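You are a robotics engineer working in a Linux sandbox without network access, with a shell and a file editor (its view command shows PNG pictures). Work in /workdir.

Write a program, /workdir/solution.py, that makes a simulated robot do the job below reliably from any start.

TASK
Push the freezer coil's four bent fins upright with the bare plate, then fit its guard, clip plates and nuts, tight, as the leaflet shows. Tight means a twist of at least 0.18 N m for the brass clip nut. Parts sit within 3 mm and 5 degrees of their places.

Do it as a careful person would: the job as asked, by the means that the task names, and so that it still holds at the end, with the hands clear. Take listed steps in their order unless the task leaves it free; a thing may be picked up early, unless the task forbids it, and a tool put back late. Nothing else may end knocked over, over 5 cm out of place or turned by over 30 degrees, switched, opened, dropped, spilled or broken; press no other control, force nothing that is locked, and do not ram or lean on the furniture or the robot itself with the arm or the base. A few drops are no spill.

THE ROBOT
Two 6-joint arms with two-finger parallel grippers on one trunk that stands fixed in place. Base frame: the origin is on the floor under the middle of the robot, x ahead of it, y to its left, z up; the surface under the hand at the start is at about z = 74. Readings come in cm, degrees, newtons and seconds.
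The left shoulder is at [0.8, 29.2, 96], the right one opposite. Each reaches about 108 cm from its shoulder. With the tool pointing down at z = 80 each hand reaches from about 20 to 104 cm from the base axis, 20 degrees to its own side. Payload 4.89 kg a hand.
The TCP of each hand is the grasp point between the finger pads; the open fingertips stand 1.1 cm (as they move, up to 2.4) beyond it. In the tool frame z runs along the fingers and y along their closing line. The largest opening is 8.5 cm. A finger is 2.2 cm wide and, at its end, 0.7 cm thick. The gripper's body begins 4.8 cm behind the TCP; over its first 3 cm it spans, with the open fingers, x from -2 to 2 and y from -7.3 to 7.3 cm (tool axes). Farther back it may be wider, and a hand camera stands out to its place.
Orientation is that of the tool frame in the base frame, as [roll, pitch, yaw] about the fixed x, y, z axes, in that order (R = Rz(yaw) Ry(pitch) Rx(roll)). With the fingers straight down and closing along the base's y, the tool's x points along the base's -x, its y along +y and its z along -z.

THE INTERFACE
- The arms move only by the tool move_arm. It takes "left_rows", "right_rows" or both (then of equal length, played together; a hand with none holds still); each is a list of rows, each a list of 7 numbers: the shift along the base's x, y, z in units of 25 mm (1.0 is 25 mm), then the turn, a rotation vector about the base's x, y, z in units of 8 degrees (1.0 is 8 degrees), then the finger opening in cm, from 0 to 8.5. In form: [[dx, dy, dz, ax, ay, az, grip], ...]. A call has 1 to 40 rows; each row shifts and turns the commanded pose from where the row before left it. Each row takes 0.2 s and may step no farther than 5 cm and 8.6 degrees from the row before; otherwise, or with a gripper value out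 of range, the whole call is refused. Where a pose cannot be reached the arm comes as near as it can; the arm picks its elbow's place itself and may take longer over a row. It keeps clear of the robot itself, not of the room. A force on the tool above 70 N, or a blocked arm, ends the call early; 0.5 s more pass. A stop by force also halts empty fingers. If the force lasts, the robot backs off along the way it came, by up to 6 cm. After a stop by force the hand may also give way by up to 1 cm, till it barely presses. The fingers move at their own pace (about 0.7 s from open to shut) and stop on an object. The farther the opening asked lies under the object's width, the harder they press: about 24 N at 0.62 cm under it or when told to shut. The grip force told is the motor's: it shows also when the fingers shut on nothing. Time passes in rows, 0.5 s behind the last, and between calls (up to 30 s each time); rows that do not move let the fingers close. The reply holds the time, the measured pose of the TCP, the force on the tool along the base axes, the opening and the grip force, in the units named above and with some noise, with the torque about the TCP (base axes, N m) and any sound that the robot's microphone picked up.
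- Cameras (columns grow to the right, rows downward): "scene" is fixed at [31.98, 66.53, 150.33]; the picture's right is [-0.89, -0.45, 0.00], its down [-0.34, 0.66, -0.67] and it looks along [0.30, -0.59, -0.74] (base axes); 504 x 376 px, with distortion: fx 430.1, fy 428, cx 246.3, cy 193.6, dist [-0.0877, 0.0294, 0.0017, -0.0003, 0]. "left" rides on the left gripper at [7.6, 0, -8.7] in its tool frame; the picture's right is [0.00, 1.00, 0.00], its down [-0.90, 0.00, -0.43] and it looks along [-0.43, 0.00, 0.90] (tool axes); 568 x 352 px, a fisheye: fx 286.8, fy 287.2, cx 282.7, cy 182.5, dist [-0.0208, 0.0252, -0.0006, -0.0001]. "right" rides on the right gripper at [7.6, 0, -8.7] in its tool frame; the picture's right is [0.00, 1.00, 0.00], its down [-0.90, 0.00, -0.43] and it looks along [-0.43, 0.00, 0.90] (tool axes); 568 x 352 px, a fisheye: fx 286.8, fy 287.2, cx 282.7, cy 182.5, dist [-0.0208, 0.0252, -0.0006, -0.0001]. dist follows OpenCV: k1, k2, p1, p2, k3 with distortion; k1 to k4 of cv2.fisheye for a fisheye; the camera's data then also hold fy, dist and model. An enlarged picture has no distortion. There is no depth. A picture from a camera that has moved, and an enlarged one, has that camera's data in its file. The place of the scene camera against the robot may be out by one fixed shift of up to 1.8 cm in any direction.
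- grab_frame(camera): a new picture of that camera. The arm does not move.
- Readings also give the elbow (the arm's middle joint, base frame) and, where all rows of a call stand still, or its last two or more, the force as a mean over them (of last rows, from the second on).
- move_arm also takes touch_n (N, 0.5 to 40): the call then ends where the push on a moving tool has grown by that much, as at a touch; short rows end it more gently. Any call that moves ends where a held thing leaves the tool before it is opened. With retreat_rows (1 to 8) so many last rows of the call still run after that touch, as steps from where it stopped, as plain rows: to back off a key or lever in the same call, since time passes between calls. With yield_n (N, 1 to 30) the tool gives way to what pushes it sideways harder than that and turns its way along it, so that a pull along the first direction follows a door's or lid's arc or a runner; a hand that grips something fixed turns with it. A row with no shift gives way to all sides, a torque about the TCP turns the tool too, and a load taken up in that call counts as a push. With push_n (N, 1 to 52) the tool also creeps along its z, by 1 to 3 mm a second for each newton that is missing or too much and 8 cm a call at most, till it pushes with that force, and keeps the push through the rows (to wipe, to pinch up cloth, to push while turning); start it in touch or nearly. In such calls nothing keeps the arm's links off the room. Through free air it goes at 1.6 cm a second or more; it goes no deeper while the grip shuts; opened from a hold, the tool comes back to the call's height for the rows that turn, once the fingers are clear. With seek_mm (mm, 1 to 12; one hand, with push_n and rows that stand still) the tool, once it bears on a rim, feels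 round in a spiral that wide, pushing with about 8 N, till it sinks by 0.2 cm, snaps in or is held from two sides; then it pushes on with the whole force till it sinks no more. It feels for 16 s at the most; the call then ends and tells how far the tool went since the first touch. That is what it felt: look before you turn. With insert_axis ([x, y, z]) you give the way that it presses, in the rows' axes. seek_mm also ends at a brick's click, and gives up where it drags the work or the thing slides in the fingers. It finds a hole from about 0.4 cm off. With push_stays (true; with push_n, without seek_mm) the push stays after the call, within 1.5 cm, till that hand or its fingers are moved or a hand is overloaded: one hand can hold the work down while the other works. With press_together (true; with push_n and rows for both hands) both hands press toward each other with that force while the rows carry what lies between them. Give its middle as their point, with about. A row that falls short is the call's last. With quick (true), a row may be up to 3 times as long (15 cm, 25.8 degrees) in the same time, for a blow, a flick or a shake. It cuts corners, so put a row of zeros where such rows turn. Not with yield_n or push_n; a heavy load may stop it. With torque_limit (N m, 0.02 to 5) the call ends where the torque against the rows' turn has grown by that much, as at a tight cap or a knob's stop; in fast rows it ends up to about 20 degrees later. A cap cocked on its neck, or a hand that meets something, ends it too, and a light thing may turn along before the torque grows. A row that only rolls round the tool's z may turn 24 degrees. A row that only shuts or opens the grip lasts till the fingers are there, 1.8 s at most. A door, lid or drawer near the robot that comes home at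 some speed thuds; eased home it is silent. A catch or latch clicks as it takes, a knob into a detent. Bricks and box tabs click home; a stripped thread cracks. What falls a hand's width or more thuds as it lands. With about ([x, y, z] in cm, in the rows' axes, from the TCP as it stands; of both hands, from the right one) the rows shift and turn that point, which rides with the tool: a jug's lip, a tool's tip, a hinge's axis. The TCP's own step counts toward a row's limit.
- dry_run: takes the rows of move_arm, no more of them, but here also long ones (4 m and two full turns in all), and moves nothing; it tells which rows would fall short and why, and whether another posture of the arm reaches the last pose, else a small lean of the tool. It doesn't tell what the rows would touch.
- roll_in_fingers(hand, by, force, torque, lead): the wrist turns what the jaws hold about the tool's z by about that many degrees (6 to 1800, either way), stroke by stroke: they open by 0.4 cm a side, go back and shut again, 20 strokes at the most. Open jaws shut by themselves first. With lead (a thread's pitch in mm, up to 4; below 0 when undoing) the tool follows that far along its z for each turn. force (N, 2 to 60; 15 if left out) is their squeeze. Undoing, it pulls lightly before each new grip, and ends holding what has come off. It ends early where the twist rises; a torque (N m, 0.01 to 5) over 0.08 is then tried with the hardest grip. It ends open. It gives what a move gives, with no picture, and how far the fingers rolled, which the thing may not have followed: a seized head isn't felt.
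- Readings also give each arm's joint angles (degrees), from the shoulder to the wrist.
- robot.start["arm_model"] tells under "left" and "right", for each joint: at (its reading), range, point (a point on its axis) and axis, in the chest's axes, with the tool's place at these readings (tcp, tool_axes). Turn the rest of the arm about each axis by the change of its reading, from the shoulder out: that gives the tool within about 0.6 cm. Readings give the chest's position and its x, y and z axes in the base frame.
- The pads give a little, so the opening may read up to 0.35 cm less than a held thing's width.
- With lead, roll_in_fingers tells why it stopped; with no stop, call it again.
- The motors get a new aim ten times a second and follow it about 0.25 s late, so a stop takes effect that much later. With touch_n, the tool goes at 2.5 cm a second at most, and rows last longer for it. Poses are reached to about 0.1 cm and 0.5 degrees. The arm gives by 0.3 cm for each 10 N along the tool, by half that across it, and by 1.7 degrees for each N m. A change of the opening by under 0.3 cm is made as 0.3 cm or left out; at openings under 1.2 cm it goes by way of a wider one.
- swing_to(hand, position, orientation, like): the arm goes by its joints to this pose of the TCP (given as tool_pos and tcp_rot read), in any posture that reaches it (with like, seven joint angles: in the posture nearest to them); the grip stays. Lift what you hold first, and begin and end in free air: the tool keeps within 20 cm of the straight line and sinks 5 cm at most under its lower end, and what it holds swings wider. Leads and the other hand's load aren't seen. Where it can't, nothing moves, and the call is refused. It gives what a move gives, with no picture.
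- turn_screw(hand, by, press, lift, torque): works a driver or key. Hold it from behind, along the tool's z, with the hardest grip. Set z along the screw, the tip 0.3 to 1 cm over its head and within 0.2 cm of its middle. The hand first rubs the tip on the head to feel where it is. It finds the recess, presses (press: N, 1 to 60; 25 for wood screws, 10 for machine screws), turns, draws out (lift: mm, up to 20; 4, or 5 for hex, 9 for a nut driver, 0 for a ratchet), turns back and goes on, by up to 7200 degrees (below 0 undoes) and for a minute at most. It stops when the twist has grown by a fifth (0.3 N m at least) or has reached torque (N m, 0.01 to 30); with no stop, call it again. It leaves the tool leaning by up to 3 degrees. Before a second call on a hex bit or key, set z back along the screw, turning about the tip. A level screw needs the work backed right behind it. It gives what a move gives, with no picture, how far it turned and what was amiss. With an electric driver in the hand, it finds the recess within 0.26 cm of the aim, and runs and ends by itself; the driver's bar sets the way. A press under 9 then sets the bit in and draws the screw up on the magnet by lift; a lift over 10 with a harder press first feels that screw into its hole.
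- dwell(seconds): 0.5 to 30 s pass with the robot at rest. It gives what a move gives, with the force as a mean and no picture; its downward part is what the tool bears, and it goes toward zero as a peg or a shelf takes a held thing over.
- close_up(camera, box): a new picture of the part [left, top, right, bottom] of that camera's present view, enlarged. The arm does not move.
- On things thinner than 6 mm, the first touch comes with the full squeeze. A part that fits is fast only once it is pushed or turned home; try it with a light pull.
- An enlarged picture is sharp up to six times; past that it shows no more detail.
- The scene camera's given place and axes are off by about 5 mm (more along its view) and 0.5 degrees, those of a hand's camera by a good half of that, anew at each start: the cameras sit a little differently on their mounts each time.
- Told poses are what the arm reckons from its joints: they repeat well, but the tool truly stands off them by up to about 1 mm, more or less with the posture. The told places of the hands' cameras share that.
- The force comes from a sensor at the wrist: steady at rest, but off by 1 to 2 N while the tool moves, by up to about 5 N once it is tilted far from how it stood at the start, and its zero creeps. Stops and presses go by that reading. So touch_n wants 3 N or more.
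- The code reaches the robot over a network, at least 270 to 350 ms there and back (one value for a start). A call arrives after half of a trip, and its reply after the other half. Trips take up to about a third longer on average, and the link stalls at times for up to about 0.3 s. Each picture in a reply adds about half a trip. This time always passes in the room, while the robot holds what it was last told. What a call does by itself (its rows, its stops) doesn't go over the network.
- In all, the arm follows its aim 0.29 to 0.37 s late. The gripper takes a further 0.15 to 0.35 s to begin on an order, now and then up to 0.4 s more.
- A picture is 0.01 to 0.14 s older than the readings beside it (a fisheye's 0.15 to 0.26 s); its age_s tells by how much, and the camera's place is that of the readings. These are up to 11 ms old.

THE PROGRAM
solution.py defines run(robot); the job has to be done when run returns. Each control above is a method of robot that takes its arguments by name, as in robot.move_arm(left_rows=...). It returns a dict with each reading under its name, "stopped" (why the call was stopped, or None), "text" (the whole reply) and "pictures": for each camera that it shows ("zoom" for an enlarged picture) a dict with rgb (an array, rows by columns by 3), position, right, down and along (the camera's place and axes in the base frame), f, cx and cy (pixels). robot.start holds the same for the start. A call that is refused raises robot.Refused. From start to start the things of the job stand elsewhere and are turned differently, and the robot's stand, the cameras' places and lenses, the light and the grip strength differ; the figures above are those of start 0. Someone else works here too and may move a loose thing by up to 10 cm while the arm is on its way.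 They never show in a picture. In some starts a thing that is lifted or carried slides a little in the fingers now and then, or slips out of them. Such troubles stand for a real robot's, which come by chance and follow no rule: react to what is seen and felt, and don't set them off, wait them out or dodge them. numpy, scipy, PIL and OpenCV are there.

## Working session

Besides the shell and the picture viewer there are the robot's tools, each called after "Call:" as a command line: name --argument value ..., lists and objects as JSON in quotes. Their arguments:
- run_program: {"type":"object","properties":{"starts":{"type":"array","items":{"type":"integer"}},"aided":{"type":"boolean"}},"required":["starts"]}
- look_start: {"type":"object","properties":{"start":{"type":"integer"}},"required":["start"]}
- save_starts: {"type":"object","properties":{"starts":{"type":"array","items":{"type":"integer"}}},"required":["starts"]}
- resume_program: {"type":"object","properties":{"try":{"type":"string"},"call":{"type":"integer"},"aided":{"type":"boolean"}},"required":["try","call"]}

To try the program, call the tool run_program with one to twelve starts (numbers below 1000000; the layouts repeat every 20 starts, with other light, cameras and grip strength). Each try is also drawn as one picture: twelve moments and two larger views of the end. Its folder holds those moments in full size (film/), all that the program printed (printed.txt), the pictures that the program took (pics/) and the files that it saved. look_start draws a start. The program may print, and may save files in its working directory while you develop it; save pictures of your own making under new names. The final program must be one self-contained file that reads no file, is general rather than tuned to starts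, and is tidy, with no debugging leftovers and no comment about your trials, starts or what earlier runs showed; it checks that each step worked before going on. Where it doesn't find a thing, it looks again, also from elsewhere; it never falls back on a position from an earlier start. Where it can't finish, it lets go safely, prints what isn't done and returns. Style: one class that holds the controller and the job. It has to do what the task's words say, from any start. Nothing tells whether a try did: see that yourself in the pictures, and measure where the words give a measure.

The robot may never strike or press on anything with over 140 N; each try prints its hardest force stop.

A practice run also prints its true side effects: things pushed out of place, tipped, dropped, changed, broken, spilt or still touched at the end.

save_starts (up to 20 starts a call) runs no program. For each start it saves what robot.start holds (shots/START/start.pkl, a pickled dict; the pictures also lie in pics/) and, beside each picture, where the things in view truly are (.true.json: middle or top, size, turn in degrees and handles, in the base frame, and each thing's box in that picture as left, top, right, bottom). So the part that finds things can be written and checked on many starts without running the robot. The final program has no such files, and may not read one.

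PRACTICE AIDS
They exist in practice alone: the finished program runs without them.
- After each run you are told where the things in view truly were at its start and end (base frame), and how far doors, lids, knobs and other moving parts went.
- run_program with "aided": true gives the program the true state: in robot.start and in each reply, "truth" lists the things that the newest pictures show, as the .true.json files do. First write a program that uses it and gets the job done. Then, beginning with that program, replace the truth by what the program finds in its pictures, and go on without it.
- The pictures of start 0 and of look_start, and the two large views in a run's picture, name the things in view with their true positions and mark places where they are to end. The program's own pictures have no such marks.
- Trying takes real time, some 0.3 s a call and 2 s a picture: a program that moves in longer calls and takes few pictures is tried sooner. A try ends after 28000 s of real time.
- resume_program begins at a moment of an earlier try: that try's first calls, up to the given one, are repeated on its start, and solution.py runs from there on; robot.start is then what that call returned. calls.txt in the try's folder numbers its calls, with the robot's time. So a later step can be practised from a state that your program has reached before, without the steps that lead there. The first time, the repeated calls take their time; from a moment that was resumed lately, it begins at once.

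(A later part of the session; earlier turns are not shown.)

Call:
run_program --starts '[220,224,228,230,233,236]'

```text
start 220: the program ran to its end; ended at 1168 s after 395 calls; force stops 0; side effects: none; picture: runs/037_start220/film.png
truly, at the start (base frame, cm): wire guard middle [72.1, 32.7, 76.2], turned -97.0 degrees; padded clip plate middle [65.1, -24.5, 78.0], turned -9.0 degrees; padded clip plate middle [63.7, -33.3, 78.0], turned -9.0 degrees; brass clip nut middle [74.4, -32.6, 74.8], turned -55.0 degrees; brass clip nut middle [49.6, -12.2, 75.7], turned -172.0 degrees; first bent freezer fin middle [61.9, 2.6, 80.7], turned to 22.0 degrees (shut 0.0, open 33.0); standing bare plate middle [49.4, -30.7, 82.1], turned 81.0 degrees; third bent freezer fin middle [62.1, -3.9, 80.7], turned to 22.0 degrees (shut 0.0, open 33.0); second bent freezer fin middle [70.0, -2.1, 80.7], turned to 22.0 degrees (shut 0.0, open 33.0); freezer coil middle [65.6, -2.7, 78.9], turned -99.0 degrees; fourth bent freezer fin middle [68.2, -8.6, 80.7], turned to 22.0 degrees (shut 0.0, open 33.0); green kit board middle [63.1, -2.4, 76.2], turned -99.0 degrees; folded work shirt middle [56.8, -59.5, 76.9], turned -98.0 degrees; folded work shirt middle [58.6, -59.2, 74.9], turned -100.0 degrees; freezer coil leaflet middle [92.5, 0.3, 87.3], turned -96.0 degrees
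truly, at the end (base frame, cm): wire guard middle [65.5, -2.8, 83.2], turned 81.0 degrees; padded clip plate middle [60.5, -14.6, 82.2], turned -9.0 degrees; padded clip plate middle [64.5, 10.0, 82.2], turned -9.0 degrees; brass clip nut middle [57.5, -14.1, 82.9], turned -65.0 degrees; brass clip nut middle [61.4, 10.4, 82.9], turned 152.0 degrees; standing bare plate middle [49.4, -30.7, 82.1], turned 81.0 degrees; folded work shirt middle [56.8, -59.5, 76.9], turned -98.0 degrees; folded work shirt middle [58.6, -59.2, 74.9], turned -100.0 degrees
truly, parts that move: first bent freezer fin turns from 0 (shut) to 33 (open) degrees: 22 at the start, 22 to 22 on the way, 22 at the end; third bent freezer fin turns from 0 (shut) to 33 (open) degrees: 22 at the start, 22 to 22 on the way, 22 at the end; second bent freezer fin turns from 0 (shut) to 33 (open) degrees: 22 at the start, 22 to 22 on the way, 22 at the end; fourth bent freezer fin turns from 0 (shut) to 33 (open) degrees: 22 at the start, 22 to 22 on the way, 22 at the end
{'guard': [13.0], 'clip plate': [4.5, 999, 7.9], 'nut': [9.4, 999, 999, 8.6]}
Mishap: injected drop of guard.
Mishap: injected drop of clip plate.
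Mishap: injected drop of clip plate.
Mishap: injected drop of nut.
The job is done.
395 1167.8

start 224: the program ran to its end; ended at 1081 s after 409 calls; force stops 0; side effects: none; picture: runs/037_start224/film.png
truly, at the start (base frame, cm): wire guard middle [48.1, 23.8, 76.2], turned -1.0 degrees; padded clip plate middle [53.0, -24.3, 78.0], turned -1.0 degrees; padded clip plate middle [52.9, -33.3, 78.0], turned -1.0 degrees; brass clip nut middle [58.2, -37.3, 75.7], turned -171.0 degrees; brass clip nut middle [35.2, -15.9, 75.7], turned -40.0 degrees; second bent freezer fin middle [54.5, -1.5, 80.7], turned to 22.0 degrees (shut 0.0, open 33.0); first bent freezer fin middle [45.9, 1.9, 80.7], turned to 22.0 degrees (shut 0.0, open 33.0); third bent freezer fin middle [47.0, -4.5, 80.7], turned to 22.0 degrees (shut 0.0, open 33.0); fourth bent freezer fin middle [53.8, -8.2, 80.7], turned to 22.0 degrees (shut 0.0, open 33.0); freezer coil middle [50.3, -2.8, 78.9], turned -91.0 degrees; freezer coil leaflet middle [75.8, 1.7, 87.3], turned -89.0 degrees; green kit board middle [47.8, -2.8, 76.2], turned -91.0 degrees; folded work shirt middle [49.9, -60.2, 76.9], turned -89.0 degrees; folded work shirt middle [51.6, -59.7, 74.9], turned -92.0 degrees; standing bare plate middle [38.4, -32.8, 82.1], turned 89.0 degrees
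truly, at the end (base frame, cm): wire guard middle [50.3, -2.7, 83.2], turned -91.0 degrees; padded clip plate middle [47.3, 9.6, 82.2], turned 0.0 degrees; padded clip plate middle [40.1, -21.2, 75.2], turned 5.0 degrees; brass clip nut middle [58.2, -37.3, 75.7], turned -171.0 degrees; brass clip nut middle [35.2, -15.9, 75.7], turned -40.0 degrees; standing bare plate middle [38.4, -32.8, 82.1], turned 89.0 degrees; folded work shirt middle [49.9, -60.2, 76.9], turned -89.0 degrees; folded work shirt middle [51.6, -59.7, 74.9], turned -92.0 degrees; short return bend middle [64.0, 50.7, 76.7], turned -91.0 degrees; short return bend middle [64.1, 58.3, 76.7], turned -91.0 degrees; short return bend middle [69.5, 50.7, 76.7], turned -91.0 degrees
truly, parts that move: second bent freezer fin turns from 0 (shut) to 33 (open) degrees: 22 at the start, 22 to 22 on the way, 22 at the end; first bent freezer fin turns from 0 (shut) to 33 (open) degrees: 22 at the start, 22 to 22 on the way, 22 at the end; third bent freezer fin turns from 0 (shut) to 33 (open) degrees: 22 at the start, 22 to 22 on the way, 22 at the end; fourth bent freezer fin turns from 0 (shut) to 33 (open) degrees: 22 at the start, 22 to 22 on the way, 22 at the end
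{'guard': [17.4], 'clip plate': [10.1, 999, 5.3], 'nut': [17.3, 999, 7.5]}
Mishap: injected drop of guard.
Mishap: injected drop of clip plate.
Mishap: injected drop of clip plate.
Mishap: a part slipped out of the fingers.
Mishap: the clip plate had to be pushed out of a gap.
Mishap: the clip plate had to be pushed out of a gap.
Mishap: the clip plate had to be pushed out of a gap.
Mishap: the clip plate had to be pushed out of a gap.
Mishap: the clip plate had to be pushed out of a gap.
Mishap: the clip plate had to be pushed out of a gap.
Mishap: the clip plate had to be pushed out of a gap.
Not done: fitting the right clip plate; tightening the left nut; tightening the right nut.
409 1081.2

start 228: the program ran to its end; ended at 1270 s after 410 calls; force stops 0; side effects: none; picture: runs/037_start228/film.png
truly, at the start (base frame, cm): wire guard middle [80.6, 28.1, 76.2], turned -13.0 degrees; padded clip plate middle [74.9, -20.0, 78.0], turned -13.0 degrees; padded clip plate middle [72.8, -28.7, 78.0], turned -13.0 degrees; brass clip nut middle [70.0, -32.6, 75.7], turned -153.0 degrees; brass clip nut middle [58.5, -8.8, 75.7], turned 50.0 degrees; standing bare plate middle [58.8, -25.1, 82.1], turned 77.0 degrees; first bent freezer fin middle [73.7, 7.2, 80.7], turned to 22.0 degrees (shut 0.0, open 33.0); third bent freezer fin middle [73.4, 0.8, 80.7], turned to 22.0 degrees (shut 0.0, open 33.0); folded work shirt middle [64.0, -54.3, 76.9], turned -102.0 degrees; freezer coil middle [76.9, 1.7, 78.9], turned -103.0 degrees; second bent freezer fin middle [81.4, 2.0, 80.7], turned to 22.0 degrees (shut 0.0, open 33.0); folded work shirt middle [65.8, -54.2, 74.9], turned -105.0 degrees; green kit board middle [74.5, 2.2,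 76.2], turned -103.0 degrees; fourth bent freezer fin middle [79.2, -4.3, 80.7], turned to 22.0 degrees (shut 0.0, open 33.0)
truly, at the end (base frame, cm): wire guard middle [76.8, 1.7, 83.2], turned -103.0 degrees; padded clip plate middle [76.6, 14.4, 82.2], turned -13.0 degrees; padded clip plate middle [70.9, -9.8, 82.2], turned -13.0 degrees; brass clip nut middle [68.1, -9.1, 82.9], turned 163.0 degrees; brass clip nut middle [73.8, 15.1, 82.9], turned 10.0 degrees; standing bare plate middle [58.8, -25.0, 82.1], turned 77.0 degrees; folded work shirt middle [64.0, -54.3, 76.9], turned -102.0 degrees; folded work shirt middle [65.8, -54.2, 74.9], turned -105.0 degrees
truly, parts that move: first bent freezer fin turns from 0 (shut) to 33 (open) degrees: 22 at the start, 22 to 22 on the way, 22 at the end; third bent freezer fin turns from 0 (shut) to 33 (open) degrees: 22 at the start, 22 to 22 on the way, 22 at the end; second bent freezer fin turns from 0 (shut) to 33 (open) degrees: 22 at the start, 22 to 22 on the way, 22 at the end; fourth bent freezer fin turns from 0 (shut) to 33 (open) degrees: 22 at the start, 22 to 22 on the way, 22 at the end
{'guard': [16.3], 'clip plate': [7.3, 999, 7.3], 'nut': [5.9, 999, 3.9]}
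Mishap: injected drop of guard.
Mishap: injected drop of clip plate.
Mishap: injected drop of clip plate.
Mishap: injected drop of nut.
Mishap: injected drop of nut.
The job is done.
410 1269.5

start 230: the program ran to its end; ended at 1457 s after 484 calls; force stops 0; side effects: none; picture: runs/037_start230/film.png
truly, at the start (base frame, cm): wire guard middle [46.1, 46.3, 76.2], turned 115.0 degrees; padded clip plate middle [49.8, -11.3, 78.0], turned -3.0 degrees; padded clip plate middle [49.4, -20.2, 78.0], turned -3.0 degrees; brass clip nut middle [33.0, 4.3, 75.7], turned -74.0 degrees; brass clip nut middle [50.4, -15.2, 75.7], turned -94.0 degrees; first bent freezer fin middle [43.6, 15.3, 80.7], turned to 22.0 degrees (shut 0.0, open 33.0); second bent freezer fin middle [52.2, 11.5, 80.7], turned to 22.0 degrees (shut 0.0, open 33.0); third bent freezer fin middle [44.5, 8.8, 80.7], turned to 22.0 degrees (shut 0.0, open 33.0); standing bare plate middle [34.9, -19.2, 82.1], turned 87.0 degrees; freezer coil middle [47.9, 10.4, 78.9], turned -93.0 degrees; fourth bent freezer fin middle [51.1, 4.9, 80.7], turned to 22.0 degrees (shut 0.0, open 33.0); freezer coil leaflet middle [74.1, 12.3, 87.3], turned -88.0 degrees; green kit board middle [45.4, 10.5, 76.2], turned -93.0 degrees; folded work shirt middle [45.4, -47.0, 76.9], turned -92.0 degrees; folded work shirt middle [47.2, -46.6, 74.9], turned -94.0 degrees
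truly, at the end (base frame, cm): wire guard middle [47.9, 10.4, 83.2], turned -93.0 degrees; padded clip plate middle [45.3, 22.9, 82.2], turned -3.0 degrees; padded clip plate middle [44.0, -1.8, 82.2], turned -3.0 degrees; brass clip nut middle [42.3, 23.1, 82.9], turned -79.0 degrees; brass clip nut middle [41.1, -1.7, 82.9], turned 143.0 degrees; standing bare plate middle [34.9, -19.1, 82.1], turned 87.0 degrees; folded work shirt middle [45.4, -47.0, 76.9], turned -92.0 degrees; folded work shirt middle [47.2, -46.6, 74.9], turned -94.0 degrees; short return bend middle [63.4, 63.4, 76.7], turned -93.0 degrees; short return bend middle [63.8, 71.0, 76.7], turned -93.0 degrees; short return bend middle [68.9, 63.1, 76.7], turned -93.0 degrees
truly, parts that move: first bent freezer fin turns from 0 (shut) to 33 (open) degrees: 22 at the start, 22 to 22 on the way, 22 at the end; second bent freezer fin turns from 0 (shut) to 33 (open) degrees: 22 at the start, 22 to 22 on the way, 22 at the end; third bent freezer fin turns from 0 (shut) to 33 (open) degrees: 22 at the start, 22 to 22 on the way, 22 at the end; fourth bent freezer fin turns from 0 (shut) to 33 (open) degrees: 22 at the start, 22 to 22 on the way, 22 at the end
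{'guard': [5.0], 'clip plate': [10.4, 999, 11.4], 'nut': [9.5, 999, 999, 11.2]}
Mishap: injected drop of guard.
Mishap: injected drop of clip plate.
Mishap: injected drop of clip plate.
Mishap: injected drop of nut.
Mishap: a part slipped out of the fingers.
Mishap: injected drop of nut.
Mishap: a part slipped out of the fingers.
The job is done.
484 1456.9

start 233: the program ran to its end; ended at 1464 s after 561 calls; force stops 0; side effects: none; picture: runs/037_start233/film.png
truly, at the start (base frame, cm): wire guard middle [49.2, 17.7, 76.2], turned -8.0 degrees; padded clip plate middle [48.1, -30.7, 78.0], turned -8.0 degrees; padded clip plate middle [46.8, -39.6, 78.0], turned -8.0 degrees; brass clip nut middle [54.9, -35.4, 75.7], turned 87.0 degrees; brass clip nut middle [43.8, -44.2, 75.7], turned -8.0 degrees; second bent freezer fin middle [52.4, -8.3, 80.7], turned to 22.0 degrees (shut 0.0, open 33.0); first bent freezer fin middle [44.3, -3.7, 80.7], turned to 22.0 degrees (shut 0.0, open 33.0); fourth bent freezer fin middle [50.8, -14.7, 80.7], turned to 22.0 degrees (shut 0.0, open 33.0); standing bare plate middle [32.5, -37.3, 82.1], turned 82.0 degrees; third bent freezer fin middle [44.6, -10.2, 80.7], turned to 22.0 degrees (shut 0.0, open 33.0); freezer coil middle [48.1, -9.0, 78.9], turned -98.0 degrees; freezer coil leaflet middle [73.8, -15.9, 87.3], turned -92.0 degrees; green kit board middle [45.6, -8.6, 76.2], turned -98.0 degrees; folded work shirt middle [40.5, -65.9, 76.9], turned -97.0 degrees; folded work shirt middle [42.3, -65.6, 74.9], turned -99.0 degrees
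truly, at the end (base frame, cm): wire guard middle [48.1, -8.9, 83.2], turned -98.0 degrees; padded clip plate middle [46.8, 3.8, 82.2], turned -8.0 degrees; padded clip plate middle [43.2, -20.9, 82.2], turned -8.0 degrees; brass clip nut middle [43.8, 4.2, 82.9], turned 112.0 degrees; brass clip nut middle [39.1, -49.6, 75.5], turned -23.0 degrees; folded work shirt middle [40.5, -65.9, 76.9], turned -97.0 degrees; standing bare plate middle [32.5, -37.3, 82.1], turned 82.0 degrees; folded work shirt middle [42.3, -65.6, 74.9], turned -99.0 degrees; short return bend middle [68.3, 42.4, 76.7], turned -98.0 degrees
truly, parts that move: second bent freezer fin turns from 0 (shut) to 33 (open) degrees: 22 at the start, 22 to 22 on the way, 22 at the end; first bent freezer fin turns from 0 (shut) to 33 (open) degrees: 22 at the start, 22 to 22 on the way, 22 at the end; fourth bent freezer fin turns from 0 (shut) to 33 (open) degrees: 22 at the start, 22 to 22 on the way, 22 at the end; third bent freezer fin turns from 0 (shut) to 33 (open) degrees: 22 at the start, 22 to 22 on the way, 22 at the end
{'guard': [12.1], 'clip plate': [10.2, 999, 9.0], 'nut': [13.5, 999, 12.2]}
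Mishap: injected drop of guard.
Mishap: the guard met something above its place.
Mishap: injected drop of clip plate.
Mishap: the clip plate slipped in the fingers.
Mishap: injected drop of clip plate.
Mishap: injected drop of nut.
Mishap: a part lies where the fingers cannot get at it.
Mishap: a part lies where the fingers cannot get at it.
Mishap: a part lies where the fingers cannot get at it.
Mishap: a part lies where the fingers cannot get at it.
Mishap: a part lies where the fingers cannot get at it.
Mishap: a part lies where the fingers cannot get at it.
Mishap: a part lies where the fingers cannot get at it.
Mishap: a part lies where the fingers cannot get at it.
Mishap: a part lies where the fingers cannot get at it.
Not done: tightening the right nut.
561 1464.2

start 236: the program ran to its end; ended at 1421 s after 492 calls; force stops 0; side effects: none; picture: runs/037_start236/film.png
truly, at the start (base frame, cm): wire guard middle [43.1, 31.6, 76.2], turned -75.0 degrees; padded clip plate middle [51.4, -25.3, 78.0], turned 2.0 degrees; padded clip plate middle [51.7, -34.3, 78.0], turned 2.0 degrees; brass clip nut middle [58.0, -38.9, 75.7], turned 5.0 degrees; brass clip nut middle [33.8, -17.3, 75.7], turned -126.0 degrees; standing bare plate middle [37.2, -34.5, 82.1], turned 92.0 degrees; second bent freezer fin middle [51.9, -2.4, 80.7], turned to 22.0 degrees (shut 0.0, open 33.0); first bent freezer fin middle [43.0, 0.6, 80.7], turned to 22.0 degrees (shut 0.0, open 33.0); fourth bent freezer fin middle [51.4, -9.1, 80.7], turned to 22.0 degrees (shut 0.0, open 33.0); third bent freezer fin middle [44.5, -5.7, 80.7], turned to 22.0 degrees (shut 0.0, open 33.0); folded work shirt middle [50.0, -61.2, 76.9], turned -87.0 degrees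; freezer coil middle [47.7, -3.9, 78.9], turned -88.0 degrees; freezer coil leaflet middle [75.7, -1.1, 87.3], turned -98.0 degrees; folded work shirt middle [51.7, -60.7, 74.9], turned -89.0 degrees; green kit board middle [45.2, -4.0, 76.2], turned -88.0 degrees
truly, at the end (base frame, cm): wire guard middle [47.6, -3.8, 83.2], turned -88.0 degrees; padded clip plate middle [45.0, -16.3, 82.2], turned 2.0 degrees; padded clip plate middle [44.1, 8.4, 82.2], turned 3.0 degrees; brass clip nut middle [42.0, -16.5, 82.9], turned -76.0 degrees; brass clip nut middle [41.1, 8.3, 82.9], turned 144.0 degrees; standing bare plate middle [37.2, -34.4, 82.1], turned 92.0 degrees; folded work shirt middle [50.0, -61.2, 76.9], turned -87.0 degrees; folded work shirt middle [51.7, -60.7, 74.9], turned -89.0 degrees; short return bend middle [58.7, 50.2, 76.7], turned -88.0 degrees; short return bend middle [58.5, 57.8, 76.7], turned -88.0 degrees; short return bend middle [64.2, 50.4, 76.7], turned -88.0 degrees; short return bend middle [64.0, 58.0, 76.7], turned -88.0 degrees; tall crossover bend middle [69.6, 54.4, 77.6], turned -88.0 degrees
truly, parts that move: second bent freezer fin turns from 0 (shut) to 33 (open) degrees: 22 at the start, 22 to 22 on the way, 22 at the end; first bent freezer fin turns from 0 (shut) to 33 (open) degrees: 22 at the start, 22 to 22 on the way, 22 at the end; fourth bent freezer fin turns from 0 (shut) to 33 (open) degrees: 22 at the start, 22 to 22 on the way, 22 at the end; third bent freezer fin turns from 0 (shut) to 33 (open) degrees: 22 at the start, 22 to 22 on the way, 22 at the end
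{'guard': [12.9], 'clip plate': [3.7, 999, 8.5], 'nut': [17.0, 999, 9.1]}
Mishap: injected drop of guard.
Mishap: injected drop of clip plate.
Mishap: the clip plate had to be pushed out of a gap.
Mishap: injected drop of clip plate.
Mishap: injected drop of nut.
Mishap: injected drop of nut.
The job is done.
492 1420.9
```

```bash
cd /workdir && ls dev && wc -l dev/p*.py && cat dev/final.py && cat dev/build.sh && grep -n "PUSH" runs/037_start224/log.txt | head -20
```

```text
ba.py
base.py
build.sh
final.py
hook.py
lg.sh
mont.py
off.py
p1_head.py
p2_motion.py
p3_vision.py
p4_coil.py
p5_fins.py
p6_parts.py
p7_nuts.py
p8_job.py
pc.py
pm.py
truth.py
vis.py
  256 dev/p1_head.py
  199 dev/p2_motion.py
  296 dev/p3_vision.py
   48 dev/p4_coil.py
  168 dev/p5_fins.py
  106 dev/p6_parts.py
  227 dev/p7_nuts.py
   43 dev/p8_job.py
    5 dev/pc.py
    7 dev/pm.py
 1355 total
import glob,re,ast,subprocess
src=''.join(open(f).read() for f in sorted(glob.glob('/workdir/dev/p[0-9]_*.py')))
src=''.join(l for l in src.splitlines(True) if 'self.log(' not in l)
for a,b in (('        short = self.lower("right", over(0.6), 0.6)','        self.lower("right", over(0.6), 0.6)'),
            ('(place, _) = choice = min(','(place, _) = min(')):
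    assert src.count(a)==1,a
    src=src.replace(a,b)
open('/workdir/solution.py','w').write(src)
tree=ast.parse(src)
print('lines',src.count('\n'),'longest',max(map(len,src.splitlines())),'over 120:',[i+1 for i,l in enumerate(src.splitlines()) if len(l)>120])
words=re.findall(r'[A-Za-z_]\w*',src)
names={n.name for n in ast.walk(tree) if isinstance(n,(ast.FunctionDef,ast.ClassDef))}|{t.id for n in tree.body if isinstance(n,ast.Assign) for t in n.targets}|{(a.asname or a.name) for n in tree.body if isinstance(n,(ast.Import,ast.ImportFrom)) for a in n.names}
print('unused',[n for n in names if words.count(n)<2])
for f in ast.walk(tree):
    if isinstance(f,ast.FunctionDef):
        st={n.id for n in ast.walk(f) if isinstance(n,ast.Name) and isinstance(n.ctx,ast.Store)}|{a.arg for a in f.args.args}
        ld={n.id for n in ast.walk(f) if isinstance(n,ast.Name) and isinstance(n.ctx,ast.Load)}
        if st-ld-{'_','self'}: print(f.name,st-ld-{'_','self'})
#!/bin/bash
# usage: build.sh experiment.py [checkpoint file]
cd /workdir
{ cat dev/p[0-9]_*.py dev/hook.py; if [ -n "$2" ]; then echo "SAVED='$(cat $2)'"; else echo "SAVED=None"; fi; cat $1; } > solution.py
python3 -m py_compile solution.py
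333:247 586s PUSH [-1.   -0.08  0.  ] 9 -90 17.06690628235916
361:269 654s PUSH [-1.   -0.08  0.  ] 9 -90 16.10497753904904
388:290 719s PUSH [-1.   -0.08  0.  ] 7 -90 14.677720041669351
415:311 784s PUSH [-1.   -0.08  0.  ] 7 -90 14.67770938993421
443:333 851s PUSH [-1.   -0.08  0.  ] 5 -90 14.343355352870283
471:355 917s PUSH [-1.   -0.08  0.  ] 5 -90 14.345102182230871
499:377 984s PUSH [-1.   -0.08  0.  ] 5 -90 14.344426857451385
```

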